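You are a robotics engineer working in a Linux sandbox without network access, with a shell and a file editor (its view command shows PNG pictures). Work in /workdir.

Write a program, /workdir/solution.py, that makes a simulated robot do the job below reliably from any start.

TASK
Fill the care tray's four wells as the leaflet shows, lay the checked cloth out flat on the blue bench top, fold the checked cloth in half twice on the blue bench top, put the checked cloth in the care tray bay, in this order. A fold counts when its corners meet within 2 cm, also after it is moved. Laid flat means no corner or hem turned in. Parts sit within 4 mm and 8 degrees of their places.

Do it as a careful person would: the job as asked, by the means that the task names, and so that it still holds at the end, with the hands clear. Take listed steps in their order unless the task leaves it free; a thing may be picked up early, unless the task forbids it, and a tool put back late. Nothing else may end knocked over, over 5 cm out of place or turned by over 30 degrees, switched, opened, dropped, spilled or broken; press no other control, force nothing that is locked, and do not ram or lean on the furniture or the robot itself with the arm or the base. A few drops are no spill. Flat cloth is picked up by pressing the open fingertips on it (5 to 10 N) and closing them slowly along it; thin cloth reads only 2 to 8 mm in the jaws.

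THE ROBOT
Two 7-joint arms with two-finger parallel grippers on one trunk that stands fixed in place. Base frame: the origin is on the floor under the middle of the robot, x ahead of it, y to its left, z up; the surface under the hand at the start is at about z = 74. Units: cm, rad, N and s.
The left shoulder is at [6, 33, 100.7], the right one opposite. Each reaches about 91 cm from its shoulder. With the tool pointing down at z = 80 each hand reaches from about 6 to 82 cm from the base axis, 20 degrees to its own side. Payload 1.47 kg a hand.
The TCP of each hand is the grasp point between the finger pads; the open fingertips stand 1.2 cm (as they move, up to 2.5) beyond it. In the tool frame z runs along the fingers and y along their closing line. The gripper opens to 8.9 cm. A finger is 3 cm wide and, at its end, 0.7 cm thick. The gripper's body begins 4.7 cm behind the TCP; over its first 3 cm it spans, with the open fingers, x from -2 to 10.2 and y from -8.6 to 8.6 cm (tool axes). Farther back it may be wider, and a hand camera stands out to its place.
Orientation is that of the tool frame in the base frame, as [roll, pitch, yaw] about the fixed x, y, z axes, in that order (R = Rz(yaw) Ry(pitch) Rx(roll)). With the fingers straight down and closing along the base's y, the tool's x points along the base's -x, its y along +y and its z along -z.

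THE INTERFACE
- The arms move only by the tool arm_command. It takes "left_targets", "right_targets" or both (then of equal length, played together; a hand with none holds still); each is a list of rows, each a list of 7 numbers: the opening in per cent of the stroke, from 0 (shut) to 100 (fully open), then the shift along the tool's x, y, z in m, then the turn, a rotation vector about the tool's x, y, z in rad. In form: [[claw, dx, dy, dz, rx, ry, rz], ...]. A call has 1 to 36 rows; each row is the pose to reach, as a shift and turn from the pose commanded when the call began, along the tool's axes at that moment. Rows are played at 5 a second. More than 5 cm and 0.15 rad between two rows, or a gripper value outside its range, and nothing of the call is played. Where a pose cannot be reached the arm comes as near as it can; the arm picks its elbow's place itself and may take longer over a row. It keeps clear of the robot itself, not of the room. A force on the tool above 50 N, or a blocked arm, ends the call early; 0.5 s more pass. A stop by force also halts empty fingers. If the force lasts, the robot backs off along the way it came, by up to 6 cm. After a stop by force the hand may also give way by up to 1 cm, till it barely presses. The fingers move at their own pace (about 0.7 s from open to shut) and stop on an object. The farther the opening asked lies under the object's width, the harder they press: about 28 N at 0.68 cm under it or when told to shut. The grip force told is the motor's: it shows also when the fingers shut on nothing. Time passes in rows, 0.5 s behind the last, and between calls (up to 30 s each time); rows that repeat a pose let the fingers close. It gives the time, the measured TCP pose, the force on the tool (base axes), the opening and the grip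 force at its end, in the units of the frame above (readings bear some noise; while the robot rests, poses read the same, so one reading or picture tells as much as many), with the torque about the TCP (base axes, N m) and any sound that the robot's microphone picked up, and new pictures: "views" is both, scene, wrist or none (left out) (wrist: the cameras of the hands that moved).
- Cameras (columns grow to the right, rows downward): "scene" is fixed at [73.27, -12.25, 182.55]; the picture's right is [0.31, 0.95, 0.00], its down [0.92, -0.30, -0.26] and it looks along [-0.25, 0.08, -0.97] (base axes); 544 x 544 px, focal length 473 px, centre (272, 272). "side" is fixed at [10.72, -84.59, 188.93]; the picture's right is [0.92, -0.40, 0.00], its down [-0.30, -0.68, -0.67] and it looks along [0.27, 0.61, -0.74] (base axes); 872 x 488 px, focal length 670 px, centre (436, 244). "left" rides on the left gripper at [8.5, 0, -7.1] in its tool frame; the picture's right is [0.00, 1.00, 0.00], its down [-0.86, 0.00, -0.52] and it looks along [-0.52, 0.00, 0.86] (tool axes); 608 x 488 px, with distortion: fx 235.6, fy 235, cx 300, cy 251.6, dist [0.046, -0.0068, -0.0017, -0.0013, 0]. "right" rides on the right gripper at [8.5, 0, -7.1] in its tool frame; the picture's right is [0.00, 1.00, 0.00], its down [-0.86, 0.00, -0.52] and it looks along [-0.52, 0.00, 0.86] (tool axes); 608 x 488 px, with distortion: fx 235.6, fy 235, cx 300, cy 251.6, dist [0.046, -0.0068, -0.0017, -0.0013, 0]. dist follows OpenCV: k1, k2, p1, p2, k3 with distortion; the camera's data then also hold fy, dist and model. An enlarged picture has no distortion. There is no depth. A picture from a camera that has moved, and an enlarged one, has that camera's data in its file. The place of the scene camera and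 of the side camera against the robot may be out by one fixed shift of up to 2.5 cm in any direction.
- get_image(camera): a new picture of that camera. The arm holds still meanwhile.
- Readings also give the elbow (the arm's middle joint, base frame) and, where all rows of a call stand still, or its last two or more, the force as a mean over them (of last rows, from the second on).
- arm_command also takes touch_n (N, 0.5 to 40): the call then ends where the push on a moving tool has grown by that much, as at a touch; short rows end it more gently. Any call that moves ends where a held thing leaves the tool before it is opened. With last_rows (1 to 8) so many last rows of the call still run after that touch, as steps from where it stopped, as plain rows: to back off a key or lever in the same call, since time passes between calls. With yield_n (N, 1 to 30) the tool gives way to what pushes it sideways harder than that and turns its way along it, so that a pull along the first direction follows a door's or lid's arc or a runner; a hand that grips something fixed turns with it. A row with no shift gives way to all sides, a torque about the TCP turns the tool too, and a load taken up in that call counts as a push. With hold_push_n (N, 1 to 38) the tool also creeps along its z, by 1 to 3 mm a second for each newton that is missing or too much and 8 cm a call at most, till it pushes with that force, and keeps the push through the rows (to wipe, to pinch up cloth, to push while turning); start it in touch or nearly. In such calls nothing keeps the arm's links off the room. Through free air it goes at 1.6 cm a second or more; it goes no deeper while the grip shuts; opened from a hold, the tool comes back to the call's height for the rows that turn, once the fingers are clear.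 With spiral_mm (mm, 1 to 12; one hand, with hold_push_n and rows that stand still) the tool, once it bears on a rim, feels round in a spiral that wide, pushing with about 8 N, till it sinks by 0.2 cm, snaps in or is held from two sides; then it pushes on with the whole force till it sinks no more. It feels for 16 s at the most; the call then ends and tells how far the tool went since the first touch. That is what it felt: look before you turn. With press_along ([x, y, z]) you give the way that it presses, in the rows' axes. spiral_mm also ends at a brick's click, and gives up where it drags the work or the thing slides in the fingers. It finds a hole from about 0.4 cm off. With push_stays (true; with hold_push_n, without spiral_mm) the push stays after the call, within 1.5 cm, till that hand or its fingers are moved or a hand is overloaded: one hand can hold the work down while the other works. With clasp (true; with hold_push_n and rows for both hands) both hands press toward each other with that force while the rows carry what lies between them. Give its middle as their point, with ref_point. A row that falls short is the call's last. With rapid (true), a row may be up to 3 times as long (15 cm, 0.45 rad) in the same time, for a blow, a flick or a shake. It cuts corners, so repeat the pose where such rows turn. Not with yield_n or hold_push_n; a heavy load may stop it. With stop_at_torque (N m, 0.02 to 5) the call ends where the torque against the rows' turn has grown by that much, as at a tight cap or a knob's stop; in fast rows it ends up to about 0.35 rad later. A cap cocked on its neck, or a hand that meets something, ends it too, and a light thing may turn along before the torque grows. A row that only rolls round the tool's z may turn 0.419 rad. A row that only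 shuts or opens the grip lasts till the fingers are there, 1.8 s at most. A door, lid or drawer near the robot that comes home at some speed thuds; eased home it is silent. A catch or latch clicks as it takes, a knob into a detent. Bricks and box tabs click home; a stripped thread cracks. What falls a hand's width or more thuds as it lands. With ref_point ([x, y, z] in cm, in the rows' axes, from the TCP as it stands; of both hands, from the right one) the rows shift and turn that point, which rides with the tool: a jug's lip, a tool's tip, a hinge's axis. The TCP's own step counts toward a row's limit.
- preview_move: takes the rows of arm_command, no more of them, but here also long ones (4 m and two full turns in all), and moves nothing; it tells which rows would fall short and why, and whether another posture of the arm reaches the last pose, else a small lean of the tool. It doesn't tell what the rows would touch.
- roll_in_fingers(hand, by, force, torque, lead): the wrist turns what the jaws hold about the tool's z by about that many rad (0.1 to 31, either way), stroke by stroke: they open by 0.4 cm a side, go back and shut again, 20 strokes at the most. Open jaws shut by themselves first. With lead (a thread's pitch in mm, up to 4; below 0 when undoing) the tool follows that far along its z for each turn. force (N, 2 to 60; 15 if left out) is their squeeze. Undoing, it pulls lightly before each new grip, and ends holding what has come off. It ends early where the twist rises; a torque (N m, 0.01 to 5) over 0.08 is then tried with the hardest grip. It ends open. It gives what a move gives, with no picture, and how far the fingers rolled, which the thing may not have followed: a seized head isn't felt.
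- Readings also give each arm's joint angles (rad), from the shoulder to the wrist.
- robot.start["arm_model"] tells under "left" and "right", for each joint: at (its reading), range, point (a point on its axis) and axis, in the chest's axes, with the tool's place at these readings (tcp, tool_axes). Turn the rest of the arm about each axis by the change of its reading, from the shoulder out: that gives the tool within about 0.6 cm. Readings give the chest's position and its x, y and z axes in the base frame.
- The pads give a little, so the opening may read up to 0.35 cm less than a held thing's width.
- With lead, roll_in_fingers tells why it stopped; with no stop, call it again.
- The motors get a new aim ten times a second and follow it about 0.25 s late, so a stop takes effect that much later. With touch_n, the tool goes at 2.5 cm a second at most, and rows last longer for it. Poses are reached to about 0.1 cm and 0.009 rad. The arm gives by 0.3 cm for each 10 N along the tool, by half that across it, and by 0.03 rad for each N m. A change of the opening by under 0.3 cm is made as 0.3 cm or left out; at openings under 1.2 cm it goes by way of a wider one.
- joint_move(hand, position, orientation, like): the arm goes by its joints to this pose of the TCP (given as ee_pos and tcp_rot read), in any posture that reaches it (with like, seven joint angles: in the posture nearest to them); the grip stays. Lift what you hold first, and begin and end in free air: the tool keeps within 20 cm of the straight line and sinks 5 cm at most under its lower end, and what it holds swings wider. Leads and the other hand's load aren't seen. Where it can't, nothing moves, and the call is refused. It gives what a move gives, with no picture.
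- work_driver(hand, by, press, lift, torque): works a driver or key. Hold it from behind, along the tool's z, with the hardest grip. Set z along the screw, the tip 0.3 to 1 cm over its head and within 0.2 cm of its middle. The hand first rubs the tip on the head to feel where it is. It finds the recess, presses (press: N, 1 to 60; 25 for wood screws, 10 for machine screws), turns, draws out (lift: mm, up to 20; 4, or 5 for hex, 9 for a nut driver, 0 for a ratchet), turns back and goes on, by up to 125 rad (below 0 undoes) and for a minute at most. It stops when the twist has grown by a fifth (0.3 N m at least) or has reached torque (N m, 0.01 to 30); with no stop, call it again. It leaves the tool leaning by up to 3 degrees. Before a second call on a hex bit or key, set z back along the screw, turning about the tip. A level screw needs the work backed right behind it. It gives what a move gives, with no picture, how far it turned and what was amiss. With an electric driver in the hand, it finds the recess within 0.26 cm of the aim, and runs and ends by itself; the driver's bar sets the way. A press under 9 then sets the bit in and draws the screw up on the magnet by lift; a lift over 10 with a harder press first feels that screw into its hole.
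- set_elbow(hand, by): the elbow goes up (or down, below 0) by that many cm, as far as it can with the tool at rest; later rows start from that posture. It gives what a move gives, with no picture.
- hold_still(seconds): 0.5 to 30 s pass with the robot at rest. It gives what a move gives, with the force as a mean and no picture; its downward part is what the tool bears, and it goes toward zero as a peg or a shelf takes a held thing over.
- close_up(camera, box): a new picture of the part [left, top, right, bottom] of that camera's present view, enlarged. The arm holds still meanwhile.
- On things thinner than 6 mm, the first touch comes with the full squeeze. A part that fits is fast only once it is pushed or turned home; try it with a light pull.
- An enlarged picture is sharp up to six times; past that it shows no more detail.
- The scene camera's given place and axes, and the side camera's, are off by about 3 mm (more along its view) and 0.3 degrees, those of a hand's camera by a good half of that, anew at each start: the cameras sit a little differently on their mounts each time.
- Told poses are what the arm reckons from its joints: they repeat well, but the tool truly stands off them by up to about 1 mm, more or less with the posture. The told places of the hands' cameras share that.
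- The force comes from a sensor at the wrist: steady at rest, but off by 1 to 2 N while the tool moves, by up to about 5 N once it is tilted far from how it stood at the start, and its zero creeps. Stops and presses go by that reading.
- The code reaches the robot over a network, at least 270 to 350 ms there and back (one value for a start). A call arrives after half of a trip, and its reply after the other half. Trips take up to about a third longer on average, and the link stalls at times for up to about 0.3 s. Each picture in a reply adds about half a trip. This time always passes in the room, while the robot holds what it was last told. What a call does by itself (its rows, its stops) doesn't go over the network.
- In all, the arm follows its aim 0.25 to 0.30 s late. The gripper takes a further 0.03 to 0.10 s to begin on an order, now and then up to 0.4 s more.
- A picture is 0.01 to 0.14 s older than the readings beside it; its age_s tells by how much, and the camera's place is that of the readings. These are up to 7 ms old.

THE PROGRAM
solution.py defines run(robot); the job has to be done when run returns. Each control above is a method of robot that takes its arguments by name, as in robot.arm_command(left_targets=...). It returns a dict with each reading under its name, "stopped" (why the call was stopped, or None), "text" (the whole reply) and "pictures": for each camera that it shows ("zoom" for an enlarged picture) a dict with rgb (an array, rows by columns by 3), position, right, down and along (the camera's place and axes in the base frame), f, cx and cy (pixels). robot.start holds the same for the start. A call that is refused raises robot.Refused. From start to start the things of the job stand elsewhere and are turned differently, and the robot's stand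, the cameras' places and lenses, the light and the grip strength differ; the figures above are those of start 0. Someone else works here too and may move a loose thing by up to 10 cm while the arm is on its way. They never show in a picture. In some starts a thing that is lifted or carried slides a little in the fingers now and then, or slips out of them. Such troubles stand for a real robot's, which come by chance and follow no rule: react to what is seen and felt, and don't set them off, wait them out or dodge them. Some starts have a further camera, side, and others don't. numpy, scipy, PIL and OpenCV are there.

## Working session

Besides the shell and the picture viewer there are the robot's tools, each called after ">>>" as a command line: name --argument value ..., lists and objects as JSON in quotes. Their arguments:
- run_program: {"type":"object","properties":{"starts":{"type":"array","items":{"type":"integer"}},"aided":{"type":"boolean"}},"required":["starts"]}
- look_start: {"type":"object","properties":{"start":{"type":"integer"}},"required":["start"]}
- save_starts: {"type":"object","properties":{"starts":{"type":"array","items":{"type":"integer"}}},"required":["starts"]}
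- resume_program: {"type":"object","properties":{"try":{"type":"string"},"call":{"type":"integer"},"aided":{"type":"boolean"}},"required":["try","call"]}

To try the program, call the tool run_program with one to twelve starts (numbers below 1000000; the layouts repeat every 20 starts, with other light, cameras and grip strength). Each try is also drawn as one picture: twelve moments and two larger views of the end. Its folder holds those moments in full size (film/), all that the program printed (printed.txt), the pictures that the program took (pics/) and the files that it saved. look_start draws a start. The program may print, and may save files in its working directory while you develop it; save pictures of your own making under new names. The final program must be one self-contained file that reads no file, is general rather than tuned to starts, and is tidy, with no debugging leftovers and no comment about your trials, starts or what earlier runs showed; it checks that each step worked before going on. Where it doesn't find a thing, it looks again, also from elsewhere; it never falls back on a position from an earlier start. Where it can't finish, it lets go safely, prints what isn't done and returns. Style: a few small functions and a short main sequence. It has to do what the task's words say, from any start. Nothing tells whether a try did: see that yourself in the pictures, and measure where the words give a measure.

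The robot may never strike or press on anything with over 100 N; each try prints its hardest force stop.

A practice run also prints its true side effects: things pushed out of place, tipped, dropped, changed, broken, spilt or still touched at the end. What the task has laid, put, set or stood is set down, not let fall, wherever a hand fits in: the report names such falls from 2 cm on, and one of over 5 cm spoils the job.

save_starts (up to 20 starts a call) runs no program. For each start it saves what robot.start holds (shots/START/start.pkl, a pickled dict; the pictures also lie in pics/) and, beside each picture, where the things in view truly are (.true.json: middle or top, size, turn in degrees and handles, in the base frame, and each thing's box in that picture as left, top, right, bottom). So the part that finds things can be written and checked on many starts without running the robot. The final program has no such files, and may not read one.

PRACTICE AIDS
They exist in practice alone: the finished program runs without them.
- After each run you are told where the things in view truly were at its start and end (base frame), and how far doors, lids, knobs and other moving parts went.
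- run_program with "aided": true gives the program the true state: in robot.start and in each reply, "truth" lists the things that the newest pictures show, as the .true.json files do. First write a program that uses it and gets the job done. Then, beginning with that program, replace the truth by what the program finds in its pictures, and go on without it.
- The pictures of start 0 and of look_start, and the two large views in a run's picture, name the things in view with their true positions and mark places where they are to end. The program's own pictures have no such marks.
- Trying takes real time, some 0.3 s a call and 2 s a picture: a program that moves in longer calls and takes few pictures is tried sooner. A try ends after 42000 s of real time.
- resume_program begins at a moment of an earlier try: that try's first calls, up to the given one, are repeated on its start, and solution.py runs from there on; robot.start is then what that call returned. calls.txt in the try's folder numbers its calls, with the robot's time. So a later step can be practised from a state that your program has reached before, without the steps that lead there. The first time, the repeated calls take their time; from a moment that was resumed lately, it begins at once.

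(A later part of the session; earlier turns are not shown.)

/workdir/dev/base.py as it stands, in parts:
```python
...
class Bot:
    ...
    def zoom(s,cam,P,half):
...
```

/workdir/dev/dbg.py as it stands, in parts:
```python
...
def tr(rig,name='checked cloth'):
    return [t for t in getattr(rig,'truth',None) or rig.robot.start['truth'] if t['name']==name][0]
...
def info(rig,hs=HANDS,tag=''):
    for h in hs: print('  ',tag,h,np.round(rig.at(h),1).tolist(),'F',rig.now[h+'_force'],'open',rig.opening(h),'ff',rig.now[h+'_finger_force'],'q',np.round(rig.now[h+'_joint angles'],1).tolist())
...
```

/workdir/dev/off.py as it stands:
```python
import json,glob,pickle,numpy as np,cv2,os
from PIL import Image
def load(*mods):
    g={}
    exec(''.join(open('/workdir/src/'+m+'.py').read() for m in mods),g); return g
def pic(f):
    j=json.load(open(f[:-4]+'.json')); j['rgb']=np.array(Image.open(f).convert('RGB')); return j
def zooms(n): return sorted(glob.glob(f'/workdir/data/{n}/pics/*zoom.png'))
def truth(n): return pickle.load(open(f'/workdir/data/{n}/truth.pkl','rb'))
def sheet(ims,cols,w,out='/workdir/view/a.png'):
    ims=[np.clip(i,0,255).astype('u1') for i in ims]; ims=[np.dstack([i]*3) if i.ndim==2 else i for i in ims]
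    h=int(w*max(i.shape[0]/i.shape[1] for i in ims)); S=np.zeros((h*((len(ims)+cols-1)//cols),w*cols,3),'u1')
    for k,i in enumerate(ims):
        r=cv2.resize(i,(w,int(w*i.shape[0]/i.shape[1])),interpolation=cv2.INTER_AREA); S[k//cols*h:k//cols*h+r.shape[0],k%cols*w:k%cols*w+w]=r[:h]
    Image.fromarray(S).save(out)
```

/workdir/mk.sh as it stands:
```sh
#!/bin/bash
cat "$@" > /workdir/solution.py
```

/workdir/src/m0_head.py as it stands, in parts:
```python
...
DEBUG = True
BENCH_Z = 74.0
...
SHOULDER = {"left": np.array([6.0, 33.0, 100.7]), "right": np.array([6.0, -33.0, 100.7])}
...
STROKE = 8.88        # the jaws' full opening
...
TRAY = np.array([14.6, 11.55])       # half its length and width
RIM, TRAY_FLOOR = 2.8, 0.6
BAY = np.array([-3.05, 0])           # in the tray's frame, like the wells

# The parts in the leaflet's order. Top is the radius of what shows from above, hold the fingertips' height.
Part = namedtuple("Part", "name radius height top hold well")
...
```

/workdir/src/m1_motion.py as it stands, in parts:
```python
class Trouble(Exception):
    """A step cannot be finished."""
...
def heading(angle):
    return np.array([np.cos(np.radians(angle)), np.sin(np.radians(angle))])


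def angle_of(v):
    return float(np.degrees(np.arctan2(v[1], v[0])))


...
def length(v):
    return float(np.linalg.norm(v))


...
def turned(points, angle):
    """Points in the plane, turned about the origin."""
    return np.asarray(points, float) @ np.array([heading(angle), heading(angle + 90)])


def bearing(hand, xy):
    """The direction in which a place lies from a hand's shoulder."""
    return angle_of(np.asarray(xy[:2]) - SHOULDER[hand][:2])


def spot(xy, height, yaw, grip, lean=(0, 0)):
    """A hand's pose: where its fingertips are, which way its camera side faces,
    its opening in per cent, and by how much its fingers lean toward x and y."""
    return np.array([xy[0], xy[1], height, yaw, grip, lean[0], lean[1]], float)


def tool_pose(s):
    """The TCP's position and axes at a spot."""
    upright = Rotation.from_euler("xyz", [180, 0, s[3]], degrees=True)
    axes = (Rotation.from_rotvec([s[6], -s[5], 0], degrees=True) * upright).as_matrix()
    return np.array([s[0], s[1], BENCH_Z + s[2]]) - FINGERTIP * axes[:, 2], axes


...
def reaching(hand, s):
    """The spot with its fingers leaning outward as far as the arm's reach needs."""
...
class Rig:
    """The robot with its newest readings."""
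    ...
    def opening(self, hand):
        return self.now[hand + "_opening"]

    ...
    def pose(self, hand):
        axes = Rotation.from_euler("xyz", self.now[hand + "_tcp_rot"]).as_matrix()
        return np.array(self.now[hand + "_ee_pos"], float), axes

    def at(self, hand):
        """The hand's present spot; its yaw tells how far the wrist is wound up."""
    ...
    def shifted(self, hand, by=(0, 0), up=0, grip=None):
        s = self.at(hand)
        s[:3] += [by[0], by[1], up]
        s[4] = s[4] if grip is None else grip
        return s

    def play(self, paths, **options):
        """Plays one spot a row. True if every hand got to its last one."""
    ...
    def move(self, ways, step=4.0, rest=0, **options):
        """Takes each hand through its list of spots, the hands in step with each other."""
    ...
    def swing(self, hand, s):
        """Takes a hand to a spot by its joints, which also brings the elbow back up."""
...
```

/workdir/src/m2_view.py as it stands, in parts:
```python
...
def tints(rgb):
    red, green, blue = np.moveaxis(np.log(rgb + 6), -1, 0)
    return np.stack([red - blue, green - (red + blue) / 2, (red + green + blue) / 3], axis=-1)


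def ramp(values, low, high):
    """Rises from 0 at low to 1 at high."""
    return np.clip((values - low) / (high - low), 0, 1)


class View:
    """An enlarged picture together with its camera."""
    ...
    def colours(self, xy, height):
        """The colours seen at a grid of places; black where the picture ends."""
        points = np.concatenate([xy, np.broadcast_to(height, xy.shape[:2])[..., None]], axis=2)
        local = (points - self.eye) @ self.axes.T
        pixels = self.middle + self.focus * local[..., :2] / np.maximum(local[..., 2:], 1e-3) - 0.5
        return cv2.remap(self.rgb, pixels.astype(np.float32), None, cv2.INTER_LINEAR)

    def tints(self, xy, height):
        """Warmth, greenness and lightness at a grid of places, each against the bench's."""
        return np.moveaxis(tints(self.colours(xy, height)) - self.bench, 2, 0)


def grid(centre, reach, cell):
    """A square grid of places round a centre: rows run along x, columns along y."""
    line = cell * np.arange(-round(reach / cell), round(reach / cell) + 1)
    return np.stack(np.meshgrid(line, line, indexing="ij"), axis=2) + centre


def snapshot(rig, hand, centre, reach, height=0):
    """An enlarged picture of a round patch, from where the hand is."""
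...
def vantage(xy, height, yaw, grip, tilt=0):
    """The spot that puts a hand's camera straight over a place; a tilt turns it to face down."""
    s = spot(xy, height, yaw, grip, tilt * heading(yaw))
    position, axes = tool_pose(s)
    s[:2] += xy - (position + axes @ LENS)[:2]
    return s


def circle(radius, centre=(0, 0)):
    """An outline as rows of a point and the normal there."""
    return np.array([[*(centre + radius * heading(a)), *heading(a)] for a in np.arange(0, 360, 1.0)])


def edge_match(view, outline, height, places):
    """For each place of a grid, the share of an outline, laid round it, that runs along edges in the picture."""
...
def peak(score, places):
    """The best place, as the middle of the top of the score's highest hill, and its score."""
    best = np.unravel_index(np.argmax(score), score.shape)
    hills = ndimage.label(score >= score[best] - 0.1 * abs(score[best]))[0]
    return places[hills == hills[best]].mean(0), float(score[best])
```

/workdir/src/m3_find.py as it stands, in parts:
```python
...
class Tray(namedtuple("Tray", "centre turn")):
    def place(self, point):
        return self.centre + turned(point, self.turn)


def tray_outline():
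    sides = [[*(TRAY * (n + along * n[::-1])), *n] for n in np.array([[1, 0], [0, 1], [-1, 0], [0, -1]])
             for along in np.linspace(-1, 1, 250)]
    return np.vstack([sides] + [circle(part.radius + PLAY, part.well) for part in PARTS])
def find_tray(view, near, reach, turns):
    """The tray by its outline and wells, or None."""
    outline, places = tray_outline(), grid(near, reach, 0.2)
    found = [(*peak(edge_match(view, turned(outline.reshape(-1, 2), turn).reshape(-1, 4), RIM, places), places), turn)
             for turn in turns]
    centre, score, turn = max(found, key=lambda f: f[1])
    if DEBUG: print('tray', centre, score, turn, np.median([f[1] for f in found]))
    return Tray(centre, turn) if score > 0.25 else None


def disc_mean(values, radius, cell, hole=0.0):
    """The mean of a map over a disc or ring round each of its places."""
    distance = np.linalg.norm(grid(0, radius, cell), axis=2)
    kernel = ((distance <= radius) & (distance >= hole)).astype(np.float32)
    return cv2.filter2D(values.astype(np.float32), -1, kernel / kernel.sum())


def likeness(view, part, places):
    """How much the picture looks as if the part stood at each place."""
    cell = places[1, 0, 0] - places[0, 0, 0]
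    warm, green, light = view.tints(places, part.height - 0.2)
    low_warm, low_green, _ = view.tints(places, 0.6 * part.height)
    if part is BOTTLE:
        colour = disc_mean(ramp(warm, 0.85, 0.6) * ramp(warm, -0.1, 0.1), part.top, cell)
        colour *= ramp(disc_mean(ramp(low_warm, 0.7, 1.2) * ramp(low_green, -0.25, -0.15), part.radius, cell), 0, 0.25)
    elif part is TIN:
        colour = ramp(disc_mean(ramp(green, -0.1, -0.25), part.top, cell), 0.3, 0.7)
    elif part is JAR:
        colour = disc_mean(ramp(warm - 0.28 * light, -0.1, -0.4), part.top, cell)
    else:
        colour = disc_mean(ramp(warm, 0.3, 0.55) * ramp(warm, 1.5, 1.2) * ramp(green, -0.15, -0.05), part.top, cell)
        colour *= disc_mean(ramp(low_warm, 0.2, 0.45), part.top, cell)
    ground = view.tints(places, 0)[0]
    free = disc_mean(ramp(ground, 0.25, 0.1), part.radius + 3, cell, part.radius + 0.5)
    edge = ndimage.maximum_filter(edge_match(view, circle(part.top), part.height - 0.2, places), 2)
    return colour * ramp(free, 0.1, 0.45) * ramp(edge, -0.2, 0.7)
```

```bash
cd /workdir; python3 - <<'E'
p='/workdir/src/m3_find.py'; s=open(p).read()
s=s.replace('''    if DEBUG: print('tray', centre, score, turn, np.median([f[1] for f in found]))
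    return Tray(centre, turn) if score > 0.25 else None
''','''    return Tray(centre, turn) if score > 0.5 else None


def find_leaflet(view, tray):
    """The x of the leaflet's foot and the y of its left end, or None."""
    places = grid(tray.centre + [TRAY[0] + 37, 0], 35, 0.5)
    warm, _, light = view.tints(places, 0)
    paper = ndimage.binary_closing((warm - 0.1 * light > 0.1) & (light > -2), np.ones((3, 7)))
    paper = ndimage.binary_opening(paper, np.ones((4, 40)))
    rows = np.flatnonzero(paper[:, len(places) // 2])
    if not len(rows):
        return None
    return places[rows[0], 0, 0] - 0.5, places[0, np.flatnonzero(paper[rows[0]:rows[0] + 4].any(0))[-1], 1]
''')
s=s.replace('''        return self.centre + turned(point, self.turn)
''','''        return self.centre + turned(point, self.turn)

    def distance(self, xy):
        """How far places lie outside the tray's walls."""
        return (np.abs(turned(xy - self.centre, -self.turn)) - TRAY).max(-1)
''')
open(p,'w').write(s)
E
python3 - <<'E'
import sys,time; sys.path.insert(0,'/workdir/dev')
from off import *
g=load('m0_head','m1_motion','m2_view','m3_find'); globals().update(g)
for n in range(20):
    T=truth(n); z=zooms(n); t=np.array(T['care tray']['centre'][:2]); v=View(pic(z[0]))
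    l=find_leaflet(v,Tray(t,0)); L=T.get('leaflet')
    print(n,np.round(l,1) if l else l, L and np.round(np.array(l)-[L['centre'][0]-9.65,L['centre'][1]+21],1))
E
```

```text
0 [65.7 -5. ] [-0.4  1.3]
1 [65.7 -7. ] [-0.5  0.8]
2 [73.2 -7. ] [0.2 1. ]
3 [ 70.7 -15.5] [-0.4  0.6]
4 [81.2  2. ] [-0.  1.]
5 [ 81.2 -19. ] [-0.  0.]
6 [ 70.2 -11.5] [-0.7 -0.3]
7 [69.7 -5. ] [0.2 1.6]
8 [ 84.2 -14. ] [-0.6  0.1]
9 [77.7  1. ] [-0.8  1.2]
10 [ 81.2 -11. ] [-0.6  0.3]
11 [65.2 -7.5] [-0.6  0.5]
12 [76.2  2. ] [-0.  1.]
13 [80.7  6. ] [-0.4  1.5]
14 [ 71.2 -13.5] [-0.   0.5]
15 [81.2  2. ] [0.1 1.3]
16 [ 80.7 -12.5] [-0.4  0.1]
17 [75.2 -3. ] [-0.7  0.5]
18 [ 65.7 -26. ] [-0.3 -0.3]
19 [70.7  2. ] [-0.9  0.9]
```

```bash
cd /workdir; cat >> src/m3_find.py <<'E'


class Things:
    """What is known of the tray, the leaflet and the parts; each part has its place and its foot's height."""

    def __init__(self):
        self.tray, self.leaflet, self.parts, self.placed = None, None, {}, []

    def others(self, part):
        return {other: place for other, place in self.parts.items() if other is not part}

    def find_part(self, view, part, near, reach):
        """Notes where a part stands on the bench. False if it does not show."""
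        places = grid(near, reach, 0.2)
        score = likeness(view, part, places) * (self.tray.distance(places) > part.radius - 1)
        for other, (xy, _) in self.others(part).items():
            score *= np.linalg.norm(places - xy, axis=2) > other.radius + part.radius - 1
        xy, best = peak(score, places)
        if DEBUG: print('   find', part.name, np.round(xy, 1), round(best, 2))
        if best > 0.55:
            self.parts[part] = (xy, 0)
        return best > 0.55

    def room(self, points, part):
        """How far points stay from everything but the given part."""
        xy, height = points[:, :2], points[:, 2]
        foot, end = self.leaflet
        gaps = [np.maximum(self.tray.distance(xy), height - RIM),
                np.max([foot + 0.36 * height - xy[:, 0], xy[:, 1] - end, height - 27], axis=0)]
        for other, (place, base) in self.others(part).items():
            gaps.append(np.maximum(np.linalg.norm(xy - place, axis=1) - other.radius, height - base - other.height))
        return float(np.min(gaps))


def rise(rig, hand, height):
    if rig.at(hand)[2] < height - 1:
        rig.move({hand: [rig.shifted(hand, up=height - rig.at(hand)[2])]})


def survey(rig, things):
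    """Finds the tray, the leaflet and the loose parts, from as many places as it takes."""
    rise(rig, "right", 20)
    things.tray = things.leaflet = None
    things.parts = {}
    for lookout in np.array([(52., -25), (58, -40), (58, -8), (42, -35), (45, 5)]):
        rig.swing("right", vantage(lookout, 34, 0, 100, 31))
        view = snapshot(rig, "right", lookout, 44)
        things.tray = things.tray or find_tray(view, lookout, 30, range(-40, 41, 2))
        if things.tray:
            things.leaflet = things.leaflet or find_leaflet(view, things.tray)
            things.parts.update({part: (things.tray.place(part.well), TRAY_FLOOR) for part in things.placed})
            found = [part in things.parts or things.find_part(view, part, lookout, 44) for part in (TIN, JAR, BOTTLE, BRUSH)]
            if things.leaflet and all(found):
                return
    if not things.leaflet:
        raise Trouble("the tray and its leaflet are not to be seen")
E
cat > src/m4_fill.py <<'E'


# ---------------------------------------------------------------- filling the wells

HOVER = 10.0         # the fingertips' height over what the camera measures


def jaws(width):
    return float(np.clip(100 * width / STROKE, 0, 100))


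def hand_points(s):
    """Points on the outside of the fingers and the gripper's body at a spot."""
    half = s[4] * STROKE / 200
    fingers = [(x, side * (half + out), z) for x in (-1.5, 0, 1.5) for side in (-1, 1)
               for out, z in ((0.7, 2.3), (1.2, 0), (2.2, -2.3))]
    body = [(x, y * (half + 4.2), -4.7) for x in (-2, 2, 6, 10.5) for y in np.linspace(-1, 1, 7)]
    position, axes = tool_pose(s)
    return position - [0, 0, BENCH_Z] + np.array(fingers + body) @ axes.T


def plan_grasp(things, part):
    """The grasp with the most room round the hand, and with the part square in the jaws."""
    xy, base = things.parts[part]

    def merit(s):
        return (min(things.room(hand_points(s), part), 2) - 0.15 * abs(s[5:] @ heading(s[3] + 90))
                - 0.002 * abs(s[3] + 90))

    return max((reaching("right", spot(xy, base + part.hold, bearing("right", xy) + turn, jaws(2 * part.radius + 1.6)))
                for turn in range(-160, 161, 10)), key=merit)


def hover(rig, s, height):
    """Takes the right hand high over the parts to a spot at that height."""
    goal = s.copy()
    goal[2] = height
    rise(rig, "right", RIM + HOVER)
    if not rig.move({"right": [goal]}, step=4.5, rest=1):
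        rise(rig, "right", 20)
        rig.swing("right", spot(SHOULDER["right"][:2] + 40 * heading(bearing("right", s)), 22, s[3], s[4]))
        rig.move({"right": [goal]}, rest=1)


def measure_circle(view, near, radius, height, reach=0.8):
    places = grid(near, reach, 0.03)
    centre, score = peak(edge_match(view, circle(radius), height, places), places)
    if DEBUG: print('   circle', np.round(centre, 2), round(score, 2))
    return centre if score > 0.5 else None


def sight_well(rig, things, part, yaw=-90):
    """The middle of a part's well, seen from straight over it."""
    for _ in range(3):
        well = things.tray.place(part.well)
        hover(rig, spot(well, 0, things.tray.turn + yaw, 80), RIM + HOVER)
        well = measure_circle(snapshot(rig, "right", well, 6, RIM), well, part.radius + PLAY, RIM, 1.2)
        if well is not None:
            return well
        survey(rig, things)
    raise Trouble(f"the well of the {part.name} is not to be seen")


def calibrate(rig, things):
    """Finds the right camera's offset on its mount by seeing one well from opposite sides."""
    first, second = (sight_well(rig, things, TIN, yaw) for yaw in (90, -90))
    error = rig.pose("right")[1].T @ np.r_[(first - second) / 2, 0]
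    if DEBUG: print('  lens', error.round(2))
    if length(error) < 0.8:
        rig.lens_error["right"] += error


def aim(rig, things, part):
    """Brings the open hand over a part and returns the grasp, or None if the part is not there."""
    for _ in range(4):
        grasp = plan_grasp(things, part)
        top = things.parts[part][1] + part.height
        hover(rig, grasp, top + HOVER)
        view = snapshot(rig, "right", grasp[:2], 8, top)
        if not things.find_part(view, part, grasp[:2], 6):
            return None
        xy = measure_circle(view, things.parts[part][0], part.top, top - part.brow)
        if xy is not None and length(xy - grasp[:2]) < 1.5:
            things.parts[part] = (xy, things.parts[part][1])
            grasp[:2] = xy
            return grasp
    return None


def holds(rig, part):
    return abs(rig.opening("right") - 2 * part.radius + 0.15) < 0.4


def pick(rig, things, part):
    """Grips a part. Returns the grasp, or None with the hand open."""
    grasp = aim(rig, things, part) if part in things.parts else None
    if grasp is None:
        return None
    over = grasp.copy()
    over[2] += part.height - part.hold + 1
    if rig.move({"right": [over]}, step=3) and rig.move({"right": [grasp]}, step=0.5, rest=1, touch_n=5):
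        rig.move({"right": [rig.shifted("right", grip=jaws(2 * part.radius - 0.7))]}, rest=2)
        if DEBUG: info(rig, ['right'], 'grip')
        if holds(rig, part):
            return grasp
    rig.move({"right": [rig.shifted("right", grip=grasp[4])]})
    return None


def plan_carry(things, part, start, end):
    """The lowest way from one spot to the other that keeps the hand and the part clear."""
    foot = np.c_[part.radius * circle(1)[::30, :2], np.zeros(12)]
    for lift in (RIM + 1.2, 9, 12.5):
        for detour in ((0, 0), (-8, 0), (8, 0), (0, -8)):
            way = np.array([start, end, end])
            way[1, :2] += turned(detour, things.tray.turn)
            way[:, 2] = lift + part.hold
            samples = np.vstack([np.linspace(a, b, 25) for a, b in zip(way, way[1:])])
            if all(things.room(np.vstack([hand_points(s), foot + [s[0], s[1], lift]]), part) > 0.7 for s in samples):
                return list(way)
    return list(way[[0, 2]])


def insert(rig, part, end):
    """Lowers the held part into its well, feeling for the hole if it meets the rim."""
    def sunk():
        return RIM + part.hold - rig.at("right")[2] > 1.2

    seat = end.copy()
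    seat[2] = max(part.hold + TRAY_FLOOR - 0.3, RIM - 0.2)
    rig.move({"right": [seat]}, step=0.4, touch_n=3)
    if DEBUG: info(rig, ['right'], 'down')
    if not sunk() and holds(rig, part):
        rig.play({"right": [rig.at("right")] * 5}, hold_push_n=8, spiral_mm=4)
        if DEBUG: info(rig, ['right'], 'spiral'); print(rig.now['text'][:300])
    return sunk()


def seated(rig, things, part, well):
    """Whether the part shows in its well, at the height it has there."""
    top = TRAY_FLOOR + part.height
    hover(rig, rig.at("right"), top + HOVER)
    xy = measure_circle(snapshot(rig, "right", well, 6, top), well, part.top, top - part.brow, 0.5)
    return xy is not None and length(xy - well) < 0.35


def fill_well(rig, things, part):
    for _ in range(6):
        well = sight_well(rig, things, part)
        grasp = pick(rig, things, part)
        if grasp is not None:
            yaw = things.tray.turn - 90
            end = spot(well, RIM + part.hold + 0.6, yaw, rig.grip["right"], (grasp[5:] @ heading(grasp[3])) * heading(yaw))
            way = plan_carry(things, part, rig.at("right"), end)
            if DEBUG: print('  way', np.round(way, 1).tolist())
            if rig.move({"right": way + [end]}, step=3, rest=2) and holds(rig, part):
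                if DEBUG: snapshot(rig, 'right', well, 8, RIM); err(rig, part, well)
                insert(rig, part, end)
            rig.move({"right": [rig.shifted("right", grip=jaws(2 * part.radius + 1.2))]})
            if seated(rig, things, part, well):
                if DEBUG: err(rig, part, well)
                things.placed.append(part)
                things.parts[part] = (well, TRAY_FLOOR)
                return
        survey(rig, things)
    raise Trouble(f"the {part.name} is not in its well")
E
python3 - <<'E'
p='/workdir/src/m0_head.py'; s=open(p).read()
s=s[:s.index('# The parts in the leaflet')]+'''# The parts in the leaflet's order. Top is the radius of the round that shows from above,
# brow how far under the part's top that round lies, hold the fingertips' height in the grasp.
Part = namedtuple("Part", "name radius height top brow hold well")
PARTS = (Part("flax oil bottle", 1.8, 9.9, 1.05, 0.1, 3.6, (10.9, 8.25)),
         Part("wax tin", 2.5, 3.4, 2.45, 0.1, 2.1, (10.9, 2.7)),
         Part("scouring salt jar", 1.95, 7.0, 1.9, 0.1, 3.5, (10.9, -2.95)),
         Part("pot brush", 2.2, 7.1, 1.6, 1.0, 2.1, (10.9, -8.15)))
BOTTLE, TIN, JAR, BRUSH = PARTS
PLAY = 0.1                           # between a part and the wall of its well
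'''
open(p,'w').write(s)
E
cat > dev/f1.py <<'E'
def err(rig,part,well):
    try:
        t=tr(rig,part.name); print('  TRUE',part.name,np.round(np.array(t['centre'][:2])-well,2),'foot',t['foot_top_z'][0],'tilt',t['tilt'],'t',rig.now['t'])
    except Exception as e: pass
def run(robot):
    rig=Rig(robot); things=Things()
    rig.swing('left',vantage(np.array([52,40.]),32,0,100,31))
    try:
        survey(rig,things); calibrate(rig,things)
        for part in PARTS: fill_well(rig,things,part)
    except Trouble as e: print('TROUBLE',e)
E
./mk.sh src/m[0-4]*.py dev/dbg.py dev/f1.py
```

```text
(no output)
```

>>> run_program --starts '[0,8]' --aided true

```text
start 0: the program ran to its end; ended at 108 s after 50 calls; force stops 0; side effects: none; picture: runs/032_start0/film.png
truly, at the start (base frame, cm): flax oil bottle middle [57.7, -36.8, 78.9], turned -12.0 degrees; wax tin middle [56.4, -3.4, 75.7], turned 177.0 degrees; scouring salt jar middle [47.9, -3.6, 77.5], turned -53.0 degrees; pot brush middle [53.1, -12.7, 77.5], turned 180.0 degrees; checked cloth middle [46.1, 40.6, 75.6], its own corners [[41.1, 45.5, 74.1], [33.6, 39.7, 74.9], [54.0, 40.8, 74.1], [52.5, 50.4, 74.1]], 29% lying open; blue bench top top [53.0, 5.0, 74.0], turned -90.0 degrees; care tray bay top [33.5, -28.0, 74.6], turned -90.0 degrees; care tray middle [36.6, -28.0, 75.4], turned -90.0 degrees; leaflet middle [75.8, -27.3, 87.3], turned -89.0 degrees
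truly, at the end (base frame, cm): flax oil bottle middle [47.5, -19.7, 80.3], turned -9.0 degrees; wax tin middle [56.4, -3.4, 75.7], turned 177.0 degrees; scouring salt jar middle [47.9, -3.6, 77.5], turned -53.0 degrees; pot brush middle [53.1, -12.7, 77.5], turned 180.0 degrees; checked cloth middle [46.1, 40.6, 75.6], its own corners [[41.1, 45.5, 74.1], [33.6, 39.7, 74.9], [54.0, 40.8, 74.1], [52.5, 50.4, 74.1]], 29% lying open; blue bench top top [53.0, 5.0, 74.0], turned -90.0 degrees; care tray bay top [33.5, -28.0, 74.6], turned -90.0 degrees; leaflet middle [75.8, -27.3, 87.3], turned -89.0 degrees; care tray middle [36.6, -28.0, 75.4], turned -90.0 degrees
   find wax tin [56.3 -3.3] 1.0
   find scouring salt jar [47.8 -3.5] 0.99
   find flax oil bottle [ 57.6 -36.5] 0.99
   find pot brush [ 52.7 -12.8] 0.91
   circle [ 47.43 -25.39] 0.87
   circle [ 47.57 -25.04] 0.9
  lens [ 0.17  0.07 -0.  ]
   circle [ 47.48 -19.67] 0.94
   find flax oil bottle [ 57.8 -36.9] 1.0
   circle [ 57.7  -36.73] 0.85
   grip right [57.7, -36.7, 3.6, -93.7, 32.7, -0.0, -0.1] F [0.2, -0.1, 0.3] open 3.52 ff 21.7 q [0.2, 0.4, -0.3, 2.0, 0.2, 0.7, 1.4]
  way [[57.7, -36.7, 7.6, -93.7, 32.7, -0.0, -0.1], [47.5, -19.7, 7.6, -90.0, 32.7, 0.0, -0.0], [47.5, -19.7, 7.6, -90.0, 32.7, 0.0, -0.0]]
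  TRUE flax oil bottle [-0.08 -0.03] foot 77.4 tilt 0 t 38.4
   STOP t=41.3 stopped in row 7 (right hand): the force on the tool changed by as much as was asked; the commanded pose now l
   down right [47.5, -19.6, 5.0, -90.1, 32.7, 0.0, 0.2] F [-0.2, -0.4, 0.7] open 3.52 ff 22.3 q [0.5, 0.1, -0.2, 2.4, 0.0, 0.6, 1.8]
   circle [ 47.49 -19.25] 0.68
   find wax tin [56.5 -3.2] 1.0
   find scouring salt jar [47.9 -3.4] 1.0
   find flax oil bottle [ 44.5 -57.5] 0.49
   find pot brush [ 53.  -12.8] 0.97
   find flax oil bottle [ 49.8 -57.2] 0.62
   circle [ 47.5  -19.38] 0.5
   find wax tin [56.5 -3.3] 1.0
   find scouring salt jar [47.9 -3.5] 0.99
   find flax oil bottle [ 44.4 -57.5] 0.5
   find pot brush [ 53.1 -12.7] 0.98
   find flax oil bottle [ 49.9 -57. ] 0.61
   circle [ 47.46 -19.39] 0.49
   find wax tin [56.5 -3.3] 1.0
   find scouring salt jar [47.9 -3.5] 0.99
   find flax oil bottle [ 20.5 -45.4] 0.5
   find pot brush [ 53.1 -12.7] 0.97
   find flax oil bottle [ 49.9 -57.2] 0.59
   circle [ 47.48 -19.42] 0.48
   find wax tin [56.5 -3.2] 1.0
   find scouring salt jar [47.9 -3.6] 0.99
   find flax oil bottle [ 44.6 -57.5] 0.49
   find pot brush [ 53.1 -12.7] 0.96
   find flax oil bottle [ 49.9 -57.2] 0.61
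TROUBLE the well of the flax oil bottle is not to be seen

start 8: the program ran to its end; ended at 149 s after 69 calls; force stops 0; side effects: none; picture: runs/032_start8/film.png
truly, at the start (base frame, cm): flax oil bottle middle [76.1, -24.0, 78.9], turned 114.0 degrees; wax tin middle [75.5, -46.4, 75.7], turned 88.0 degrees; scouring salt jar middle [76.5, -32.6, 77.5], turned 84.0 degrees; pot brush middle [61.5, -3.1, 77.5], turned 11.0 degrees; checked cloth middle [58.5, 41.4, 75.8], its own corners [[53.7, 42.2, 74.1], [49.6, 36.0, 75.1], [64.9, 45.5, 74.1], [60.3, 53.4, 74.1]], 26% lying open; blue bench top top [73.0, 0.0, 74.0], turned -90.0 degrees; care tray bay top [53.5, -33.0, 74.6], turned -90.0 degrees
truly, at the end (base frame, cm): flax oil bottle middle [67.4, -24.6, 80.3], turned 168.0 degrees; wax tin middle [75.5, -46.4, 75.7], turned 88.0 degrees; scouring salt jar middle [76.5, -32.6, 77.5], turned 84.0 degrees; pot brush middle [61.5, -3.1, 77.5], turned 11.0 degrees; checked cloth middle [58.5, 41.4, 75.8], its own corners [[53.7, 42.2, 74.1], [49.6, 36.0, 75.1], [64.9, 45.5, 74.1], [60.3, 53.4, 74.1]], 26% lying open; blue bench top top [73.0, 0.0, 74.0], turned -90.0 degrees; care tray bay top [53.5, -33.0, 74.6], turned -90.0 degrees; care tray middle [56.6, -33.0, 75.4], turned -90.0 degrees
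cle [ 67.18 -30.02] 0.88
  lens [ 0.21 -0.24  0.  ]
   circle [ 67.42 -24.65] 0.92
   find flax oil bottle [ 76.  -24.1] 1.0
   circle [ 76.09 -24.02] 0.88
   grip right [76.0, -23.9, 3.5, -143.1, 32.7, 1.9, 0.6] F [0.0, 0.3, 0.2] open 3.56 ff 27.0 q [0.5, 1.1, -0.7, 1.0, 0.7, 1.2, 2.4]
  way [[76.0, -23.9, 7.6, -143.1, 32.7, 1.9, 0.6], [67.4, -24.7, 7.6, -90.0, 32.7, -0.0, 0.9], [67.4, -24.7, 7.6, -90.0, 32.7, -0.0, 0.9]]
  TRUE flax oil bottle [-0.02  0.05] foot 77.5 tilt 1 t 39.8
   STOP t=42.8 stopped in row 8 (right hand): the force on the tool changed by as much as was asked; the commanded pose now l
   down right [67.5, -24.7, 4.9, -90.0, 32.7, -0.0, 1.1] F [0.0, 0.2, 0.3] open 3.56 ff 27.1 q [0.6, 0.8, -0.6, 1.5, 0.5, 1.0, 1.4]
   circle [ 67.42 -24.18] 0.69
   find wax tin [ 75.5 -46.5] 1.0
   find scouring salt jar [ 76.4 -32.7] 0.97
   find flax oil bottle [ 42.  -61.7] 0.61
   find pot brush [61.3 -3.6] 0.9
   circle [ 67.45 -24.72] 0.53
   find flax oil bottle [ 36.8 -58.9] 0.68
   circle [ 37.39 -58.49] 0.31
   find flax oil bottle [ 36.6 -53.4] 0.3
   find wax tin [ 75.5 -46.4] 1.0
   find scouring salt jar [ 76.4 -32.7] 0.97
   find flax oil bottle [ 42.  -61.7] 0.62
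   find pot brush [61.3 -3.6] 0.9
   circle [ 67.44 -24.73] 0.53
   find flax oil bottle [ 36.8 -58.9] 0.71
   circle [ 37.39 -58.44] 0.31
   find flax oil bottle [ 36.4 -54. ] 0.27
   find wax tin [ 75.5 -46.4] 1.0
   find scouring salt jar [ 76.4 -32.7] 0.97
   find flax oil bottle [ 42.  -61.7] 0.61
   find pot brush [61.3 -3.6] 0.88
   circle [ 67.41 -24.74] 0.52
   find flax oil bottle [ 36.7 -58.9] 0.71
   circle [ 37.3  -58.38] 0.3
   find flax oil bottle [ 36.7 -54.3] 0.28
   find wax tin [ 75.6 -46.5] 1.0
   find scouring salt jar [ 76.4 -32.7] 0.97
   find flax oil bottle [ 42.  -61.7] 0.63
   find pot brush [61.3 -3.6] 0.91
   circle [ 67.46 -24.74] 0.52
   find flax oil bottle [ 36.7 -58.9] 0.74
   circle [ 37.24 -58.43] 0.33
   find flax oil bottle [ 36.5 -54. ] 0.34
   find wax tin [ 75.7 -46.5] 1.0
   find scouring salt jar [ 76.4 -32.7] 0.97
   find flax oil bottle [ 42.  -61.6] 0.63
   find pot brush [61.4 -3.5] 0.8
   circle [ 67.45 -24.75] 0.51
   find flax oil bottle [ 36.7 -58.8] 0.72
   circle [ 37.25 -58.38] 0.32
   find flax oil bottle [ 36.4 -54. ] 0.36
   find wax tin [ 75.5 -46.5] 1.0
   find scouring salt jar [ 76.4 -32.7] 0.96
   find flax oil bottle [ 42.  -61.7] 0.62
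   find pot brush [61.3 -3.6] 0.9
TROUBLE the flax oil bottle is not in its well
```

```bash
cd /workdir; python3 - <<'E'
p='/workdir/src/m0_head.py'; s=open(p).read()
s=s.replace('RIM, TRAY_FLOOR = 2.8, 0.6','RIM, WELL_FLOOR, BAY_FLOOR = 2.8, 1.4, 0.6')
s=s.replace('2.45, 0.1, 2.1,','2.45, 0.1, 1.5,').replace('1.6, 1.0, 2.1,','1.6, 1.0, 1.6,').replace('1.9, 0.1, 3.5','1.9, 0.1, 3.0')
open(p,'w').write(s)
p='/workdir/src/m4_fill.py'; s=open(p).read()
s=s.replace('TRAY_FLOOR','WELL_FLOOR').replace('rig.at("right")[2] > 1.2','rig.at("right")[2] > 0.8')
open(p,'w').write(s)
p='/workdir/src/m3_find.py'; s=open(p).read()
s=s.replace('TRAY_FLOOR','WELL_FLOOR')
s=s.replace('''def likeness(''','''def largest(mask):
    labels, count = ndimage.label(mask)
    return labels == 1 + np.argmax(np.bincount(labels.ravel(), minlength=2)[1:]) if count else mask


def bare_bench(view, places):
    warm, green, light = view.tints(places, 0)
    return (warm < 0.17) & (np.abs(green) < 0.08) & (light > -1.8)


def bench_top(view, places):
    """Which places lie within the part of the bench that the picture shows."""
    bare = largest(ndimage.binary_opening(bare_bench(view, places), np.ones((7, 7))))
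    hull = np.zeros(bare.shape, np.uint8)
    if bare.any():
        cv2.fillConvexPoly(hull, cv2.convexHull(cv2.findNonZero(bare.astype(np.uint8))), 1)
    return hull > 0


def likeness(''')
s=s.replace('''    ground = view.tints(places, 0)[0]
    free = disc_mean(ramp(ground, 0.25, 0.1), part.radius + 3, cell, part.radius + 0.5)
''','''    free = disc_mean(bare_bench(view, places), part.radius + 3, cell, part.radius + 0.5)
''')
s=s.replace('''        for other, (xy, _) in self.others(part).items():
            score *=''','''        if reach > 10:
            score *= ndimage.binary_erosion(bench_top(view, places), iterations=5)
        for other, (xy, _) in self.others(part).items():
            score *=''')
open(p,'w').write(s)
E
cat > dev/t_find.py <<'E'
import sys,time; sys.path.insert(0,'/workdir/dev')
from off import *
g=load('m0_head','m1_motion','m2_view','m3_find'); globals().update(g); g['DEBUG']=len(sys.argv)>1
np.set_printoptions(precision=2,suppress=True,linewidth=200); ims=[]
for n in range(20):
    T=truth(n); z=zooms(n); t=np.array(T['care tray']['centre'][:2]); v=View(pic(z[0])); t0=time.time()
    G=grid(np.array([52,-25.]),44,0.2); out=[]; B=ndimage.binary_erosion(bench_top(v,G),iterations=5); P={p:np.array(T[p.name]['centre'][:2]) for p in PARTS}
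    ims.append((v.colours(G,0)*(0.4+0.6*B[...,None]))[::-1,::-1])
    for p in PARTS:
        s=likeness(v,p,G)*B*(Tray(t,0).distance(G)>p.radius-1); xy,sc=peak(s,G); true=P[p]
        far=np.linalg.norm(G-true,axis=2)>4; k=np.unravel_index(np.argmax(s*far),s.shape)
        out.append('%.1f %.2f/%.2f %s'%(length(xy-true),sc,s[far].max(),''.join(q.name[0] for q in PARTS if length(G[k]-P[q])<4)))
    print(n,' | '.join(out))
sheet(ims,5,300)
E
python3 dev/t_find.py; ./mk.sh src/m[0-4]*.py dev/dbg.py dev/f1.py
```

```text
0 0.3 0.97/0.39  | 0.2 1.00/0.04  | 0.2 0.99/0.02  | 0.5 0.92/0.52 
1 0.2 0.98/0.42  | 0.3 1.00/0.00  | 0.3 0.66/0.07  | 0.3 0.91/0.54 
2 0.4 0.99/0.41  | 0.3 1.00/0.14  | 0.1 0.97/0.12  | 0.3 1.00/0.62 
3 0.2 1.00/0.58  | 0.4 1.00/0.04  | 0.6 0.94/0.15  | 0.5 1.00/0.51 
4 0.2 0.92/0.40  | 0.4 1.00/0.01  | 0.3 0.96/0.24  | 0.3 0.98/0.66 
5 0.3 0.74/0.41  | 0.3 1.00/0.00  | 0.2 0.98/0.14  | 0.1 0.98/0.57 
6 0.2 0.93/0.61  | 0.5 1.00/0.00  | 0.4 0.95/0.22  | 0.7 0.97/0.55 
7 0.2 0.98/0.61  | 0.3 1.00/0.00  | 0.1 0.98/0.04  | 0.4 0.93/0.57 
8 0.4 1.00/0.79  | 0.4 1.00/0.07  | 0.5 0.98/0.05  | 0.8 0.89/0.56 
9 0.5 0.95/0.45 p | 0.4 1.00/0.05  | 0.5 1.00/0.17  | 0.7 0.94/0.64 
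10 0.4 0.89/0.40  | 0.3 1.00/0.07  | 0.5 1.00/0.16  | 1.1 0.76/0.63 
11 0.2 0.89/0.49  | 0.5 1.00/0.01  | 0.1 0.94/0.14  | 0.8 0.95/0.55 
12 0.1 1.00/0.40  | 0.4 1.00/0.14  | 0.5 0.99/0.18  | 0.1 0.98/0.65 
13 0.2 0.94/0.45  | 0.5 1.00/0.05  | 0.3 1.00/0.24  | 0.1 0.97/0.59 
14 0.3 0.91/0.69  | 0.2 1.00/0.00  | 0.4 0.98/0.29  | 0.2 0.93/0.46 
15 0.0 0.95/0.49  | 0.2 1.00/0.11  | 0.1 0.96/0.10  | 0.2 0.86/0.58 
16 0.2 0.97/0.40  | 0.3 1.00/0.00  | 0.3 0.87/0.27  | 0.4 0.91/0.59 
17 0.2 0.96/0.60  | 0.3 1.00/0.00  | 0.3 0.99/0.16  | 0.3 0.99/0.55 
18 0.7 0.92/0.27  | 0.1 1.00/0.00  | 0.2 0.95/0.28  | 0.4 0.99/0.58 
19 0.3 0.84/0.63  | 0.3 1.00/0.08  | 0.3 0.94/0.15  | 0.3 0.98/0.58 
```

>>> run_program --starts '[0,8]' --aided true

```text
start 0: the program ran to its end; ended at 230 s after 114 calls; force stops 0; side effects: none; picture: runs/033_start0/film.png
truly, at the start (base frame, cm): flax oil bottle middle [57.7, -36.8, 78.9], turned -12.0 degrees; wax tin middle [56.4, -3.4, 75.7], turned 177.0 degrees; scouring salt jar middle [47.9, -3.6, 77.5], turned -53.0 degrees; pot brush middle [53.1, -12.7, 77.5], turned 180.0 degrees; checked cloth middle [46.1, 40.6, 75.6], its own corners [[41.1, 45.5, 74.1], [33.6, 39.7, 74.9], [54.0, 40.8, 74.1], [52.5, 50.4, 74.1]], 29% lying open; blue bench top top [53.0, 5.0, 74.0], turned -90.0 degrees; care tray bay top [33.5, -28.0, 74.6], turned -90.0 degrees; care tray middle [36.6, -28.0, 75.4], turned -90.0 degrees; leaflet middle [75.8, -27.3, 87.3], turned -89.0 degrees
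truly, at the end (base frame, cm): flax oil bottle middle [47.6, -19.9, 80.3], turned -9.0 degrees; wax tin middle [47.5, -25.4, 77.1], turned 29.0 degrees; scouring salt jar middle [47.5, -31.1, 78.9], turned -49.0 degrees; pot brush middle [47.3, -35.6, 79.4], turned 65.0 degrees; checked cloth middle [46.1, 40.6, 75.6], its own corners [[41.1, 45.5, 74.1], [33.6, 39.7, 74.9], [54.0, 40.8, 74.1], [52.5, 50.4, 74.1]], 29% lying open; blue bench top top [53.0, 5.0, 74.0], turned -90.0 degrees; care tray bay top [33.5, -28.2, 74.6], turned -90.0 degrees; care tray middle [36.6, -28.2, 75.4], turned -90.0 degrees; leaflet middle [75.8, -27.3, 87.3], turned -89.0 degrees
ircle [47.99 -3.52] 0.81
   grip right [47.9, -3.5, 3.0, -95.0, 36.0, -0.2, -0.4] F [0.0, 0.1, 0.1] open 3.88 ff 24.9 q [0.4, 0.4, 0.2, 2.1, -0.1, 0.7, 2.4]
  way [[47.9, -3.5, 12.0, -95.0, 36.0, -0.2, -0.4], [55.5, -30.9, 12.0, -90.0, 36.0, 0.0, -0.0], [47.5, -30.9, 12.0, -90.0, 36.0, 0.0, -0.0]]
  TRUE scouring salt jar [ 0.12 -0.02] foot 77.3 tilt 1 t 118.2
   STOP t=121.0 stopped in row 6 (right hand): the force on the tool changed by as much as was asked; the commanded pose now l
   down right [47.6, -30.9, 4.4, -89.8, 36.0, 0.3, 0.1] F [0.1, 0.2, 0.7] open 3.88 ff 24.6 q [0.0, 0.1, 0.0, 2.4, 0.0, 0.6, 1.6]
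   circle [ 47.55 -30.91] 0.84
  TRUE scouring salt jar [ 0.02 -0.02] foot 75.4 tilt 0 t 125.2
   circle [ 47.46 -36.12] 0.92
   find pot brush [ 53.4 -12.7] 0.95
   circle [ 52.84 -12.9 ] 0.68
   grip right [52.8, -12.9, 1.6, 23.2, 41.7, -0.2, 0.2] F [0.0, -0.2, 0.3] open 4.36 ff 17.0 q [0.2, 0.4, 0.2, 2.1, -0.1, 0.7, 0.1]
  way [[52.8, -12.9, 5.6, 23.2, 41.7, -0.2, 0.2], [55.5, -36.1, 5.6, -90.0, 41.7, 0.0, -0.0], [47.5, -36.1, 5.6, -90.0, 41.7, 0.0, -0.0]]
  TRUE pot brush [-0.06 -0.38] foot 77.5 tilt 1 t 146.2
   STOP t=148.5 stopped in row 4 (right hand): the force on the tool changed by as much as was asked; the commanded pose now l
   down right [47.5, -36.1, 4.3, -89.8, 41.7, -0.1, -0.5] F [-0.1, 0.0, -0.5] open 4.36 ff 16.6 q [0.2, 0.1, -0.2, 2.4, 0.0, 0.6, 1.5]
   STOP t=157.9 stopped in row 5 (right hand): it sank and bears again, or is held from two sides; the commanded pose is now t
   spiral right [47.3, -35.7, 3.3, -88.8, 41.7, 0.9, -0.4] F [0.1, 0.3, 1.2] open 4.32 ff 16.8 q [0.2, 0.1, -0.2, 2.5, 0.0, 0.5, 1.5]
t: 157.9
left_ee_pos: [48.31, 39.98, 108.19]
left_tcp_rot: [-3.142, -0.541, 0.0]
left_force: [-0.1, -0.1, 0.5]
left_mean force: [-0.24, -0.12, 0.61]
left_wrist_torque: [0.0, 0.03, 0.02]
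left_opening: 8.88
left_finger_force: 0.1
left_joint angles: [-0.197, -0.562, -0.005, 2.431, 0.148, 0.745, -0.284]
   circle [ 47.72 -36.31] 0.22
   find pot brush [86.9 13.6] 0.55
   find pot brush [ 81.1 -56.6] 0.53
   find pot brush [ 67.6 -10.2] 0.45
   find pot brush [ 46.9 -56.6] 0.6
   circle [ 47.47 -36.43] 0.43
   find pot brush [86.8 13.4] 0.55
   find pot brush [ 54.3 -56.6] 0.54
   find pot brush [ 67.7 -10.3] 0.45
   find pot brush [ 52.3 -56.5] 0.6
   circle [ 47.45 -36.44] 0.42
   find pot brush [86.9 13.4] 0.55
   circle [ 47.44 -36.45] 0.42
   find pot brush [86.9 13.4] 0.57
TROUBLE the well of the pot brush is not to be seen

start 8: the program ran to its end; ended at 126 s after 63 calls; force stops 0; side effects: none; picture: runs/033_start8/film.png
truly, at the start (base frame, cm): flax oil bottle middle [76.1, -24.0, 78.9], turned 114.0 degrees; wax tin middle [75.5, -46.4, 75.7], turned 88.0 degrees; scouring salt jar middle [76.5, -32.6, 77.5], turned 84.0 degrees; pot brush middle [61.5, -3.1, 77.5], turned 11.0 degrees; checked cloth middle [58.5, 41.4, 75.8], its own corners [[53.7, 42.2, 74.1], [49.6, 36.0, 75.1], [64.9, 45.5, 74.1], [60.3, 53.4, 74.1]], 26% lying open; blue bench top top [73.0, 0.0, 74.0], turned -90.0 degrees; care tray bay top [53.5, -33.0, 74.6], turned -90.0 degrees
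truly, at the end (base frame, cm): flax oil bottle middle [67.4, -24.7, 80.3], turned 27.0 degrees; wax tin middle [67.4, -30.3, 77.1], turned 170.0 degrees; scouring salt jar middle [67.5, -35.8, 78.9], turned 144.0 degrees; pot brush middle [67.4, -41.3, 78.9], turned 13.0 degrees; checked cloth middle [58.5, 41.4, 75.8], its own corners [[53.7, 42.2, 74.1], [49.6, 36.0, 75.1], [64.9, 45.5, 74.1], [60.3, 53.4, 74.1]], 26% lying open; blue bench top top [73.0, 0.0, 74.0], turned -90.0 degrees; care tray bay top [53.5, -33.0, 74.6], turned -90.0 degrees; care tray middle [56.6, -33.0, 75.4], turned -90.0 degrees; leaflet middle [94.5, -35.1, 87.3], turned -89.0 degrees
8] F [-0.2, 0.3, 0.1] open 3.52 ff 27.3 q [0.6, 0.8, -0.7, 1.5, 0.5, 1.0, 1.4]
   circle [ 67.39 -24.65] 0.82
  TRUE flax oil bottle [-0.02 -0.02] foot 75.4 tilt 0 t 48.5
   circle [ 67.43 -30.24] 0.87
   find wax tin [ 75.3 -46.3] 1.0
   circle [ 75.48 -46.39] 0.91
   grip right [75.4, -46.4, 1.5, -171.2, 48.4, 1.9, -0.4] F [-0.5, 0.1, -0.1] open 4.92 ff 24.4 q [0.2, 1.2, -0.8, 0.9, 0.8, 1.2, 2.5]
  way [[75.4, -46.4, 5.5, -171.2, 48.4, 1.9, -0.4], [67.4, -30.2, 5.5, -90.0, 48.4, -0.0, 1.9], [67.4, -30.2, 5.5, -90.0, 48.4, -0.0, 1.9]]
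  TRUE wax tin [-0.03  0.14] foot 77.4 tilt 1 t 66.0
   STOP t=68.9 stopped in row 6 (right hand): the force on the tool changed by as much as was asked; the commanded pose now l
   down right [67.5, -30.4, 2.9, -90.1, 48.4, 0.4, 1.8] F [0.0, 0.1, 0.4] open 4.92 ff 24.2 q [0.5, 0.8, -0.6, 1.6, 0.6, 1.0, 1.3]
   circle [ 67.41 -30.25] 0.82
  TRUE wax tin [-0.03 -0.06] foot 75.4 tilt 0 t 73.1
   circle [ 67.45 -35.9 ] 0.89
   find scouring salt jar [ 76.3 -32.6] 0.99
   circle [ 76.44 -32.6 ] 0.81
   grip right [76.4, -32.6, 2.9, -150.1, 36.0, 0.8, -0.1] F [-0.2, -0.1, 0.2] open 3.89 ff 27.2 q [0.3, 1.2, -0.7, 0.9, 0.7, 1.3, 2.4]
  way [[76.4, -32.6, 7.0, -150.1, 36.0, 0.8, -0.1], [67.5, -35.9, 7.0, -90.0, 36.0, -0.0, 0.9], [67.5, -35.9, 7.0, -90.0, 36.0, -0.0, 0.9]]
  TRUE scouring salt jar [-0.05  0.1 ] foot 77.4 tilt 1 t 90.4
   STOP t=93.4 stopped in row 6 (right hand): the force on the tool changed by as much as was asked; the commanded pose now l
   down right [67.5, -35.9, 4.3, -90.0, 36.0, 0.0, 0.7] F [0.0, -0.3, 0.5] open 3.89 ff 26.5 q [0.4, 0.8, -0.7, 1.5, 0.6, 1.0, 1.2]
   circle [ 67.47 -35.81] 0.86
  TRUE scouring salt jar [0.05 0.1 ] foot 75.4 tilt 0 t 97.8
   circle [ 67.44 -41.15] 0.89
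   find pot brush [61.5 -3.4] 0.94
   circle [61.46 -2.81] 0.59
   grip right [61.5, -2.8, 1.7, -92.3, 41.7, -0.3, -0.1] F [-0.2, 0.1, 0.3] open 4.37 ff 21.2 q [0.9, 0.9, -0.6, 1.5, 0.5, 1.0, 1.8]
  way [[61.5, -2.8, 5.6, -92.3, 41.7, -0.3, -0.1], [59.4, -41.1, 5.6, -90.0, 41.7, 0.0, -0.0], [67.4, -41.1, 5.6, -90.0, 41.7, 0.0, -0.0]]
  TRUE pot brush [ 0.06 -0.25] foot 77.2 tilt 1 t 118.2
   STOP t=121.0 stopped in row 6 (right hand): the force on the tool changed by as much as was asked; the commanded pose now l
   down right [67.5, -41.1, 3.1, -89.8, 41.7, 0.2, 0.3] F [0.1, 1.3, -0.2] open 4.37 ff 21.5 q [0.4, 0.8, -0.6, 1.5, 0.6, 1.0, 1.1]
   circle [ 67.38 -41.05] 0.67
  TRUE pot brush [-0.04 -0.15] foot 75.4 tilt 0 t 125.5
```

```bash
cd /workdir; python3 - <<'E'
import sys,time; sys.path.insert(0,'/workdir/dev')
from off import *
g=load('m0_head','m1_motion','m2_view','m3_find'); globals().update(g)
ims=[]
for d,xy,le in (('033_start0',(53.1,-12.7),(.17,.07)),('033_start8',(61.5,-3.1),(.21,-.24))):
    for f in sorted(glob.glob(f'runs/{d}/pics/*zoom.png')):
        p=pic(f)
        if abs(length(np.array(p['position'][:2])-xy)-8.5)<1 and abs(p['position'][2]-100.6)<1:
            yaw=angle_of(np.array(p['position'][:2])-xy)
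            v=View(p,np.r_[le[0]*heading(yaw)+le[1]*heading(yaw-90),0]); print(f,yaw); ims.append(p['rgb'])
            im=v.colours(grid(np.array(xy),4,.02),6.1); cv2.circle(im,(200,200),80,(0,255,0)); ims.append(im)
            for h,rs in ((6.5,(1.5,1.6,1.7,1.8)),(6.1,(1.5,1.6,1.7,1.8)),(3.4,(2.1,2.2)),(3,(2.1,2.2))):
                for r in rs:
                    G=grid(np.array(xy),.8,.03); c,s=peak(edge_match(v,circle(r),h,G),G); print(h,r,np.round(turned(c-xy,-yaw),2),round(s,2))
fs=sorted(glob.glob('runs/033_start0/pics/*zoom.png')); 
ims+=[pic(f)['rgb'] for f in fs[-17:-13]]
sheet(ims,4,450)
E
```

```text
runs/033_start0/pics/088_zoom.png 23.031650361804136
6.5 1.5 [-0.19 -0.09] 0.77
6.5 1.6 [-0.03 -0.04] 0.69
6.5 1.7 [ 0.06 -0.05] 0.71
6.5 1.8 [ 0.11 -0.2 ] 0.55
6.1 1.5 [-0.39 -0.07] 0.73
6.1 1.6 [-0.32 -0.08] 0.69
6.1 1.7 [-0.13 -0.06] 0.76
6.1 1.8 [-0.04 -0.04] 0.59
3.4 2.1 [ 0.38 -0.01] 0.35
3.4 2.2 [-0.04 -0.02] 0.53
3 2.1 [ 0.77 -0.01] 0.36
3 2.2 [-0.15 -0.  ] 0.43
runs/033_start8/pics/068_zoom.png -94.40345743091673
6.5 1.5 [-0.21 -0.06] 0.49
6.5 1.6 [-0.06 -0.05] 0.64
6.5 1.7 [ 0.07 -0.04] 0.65
6.5 1.8 [ 0.11 -0.15] 0.55
6.1 1.5 [-0.45 -0.06] 0.46
6.1 1.6 [-0.29 -0.06] 0.59
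6.1 1.7 [-0.16 -0.05] 0.67
6.1 1.8 [-0.07 -0.07] 0.61
3.4 2.1 [ 0.38 -0.06] 0.37
3.4 2.2 [-0.05 -0.05] 0.44
3 2.1 [ 0.8  -0.05] 0.34
3 2.2 [ 0.14 -0.05] 0.42
```

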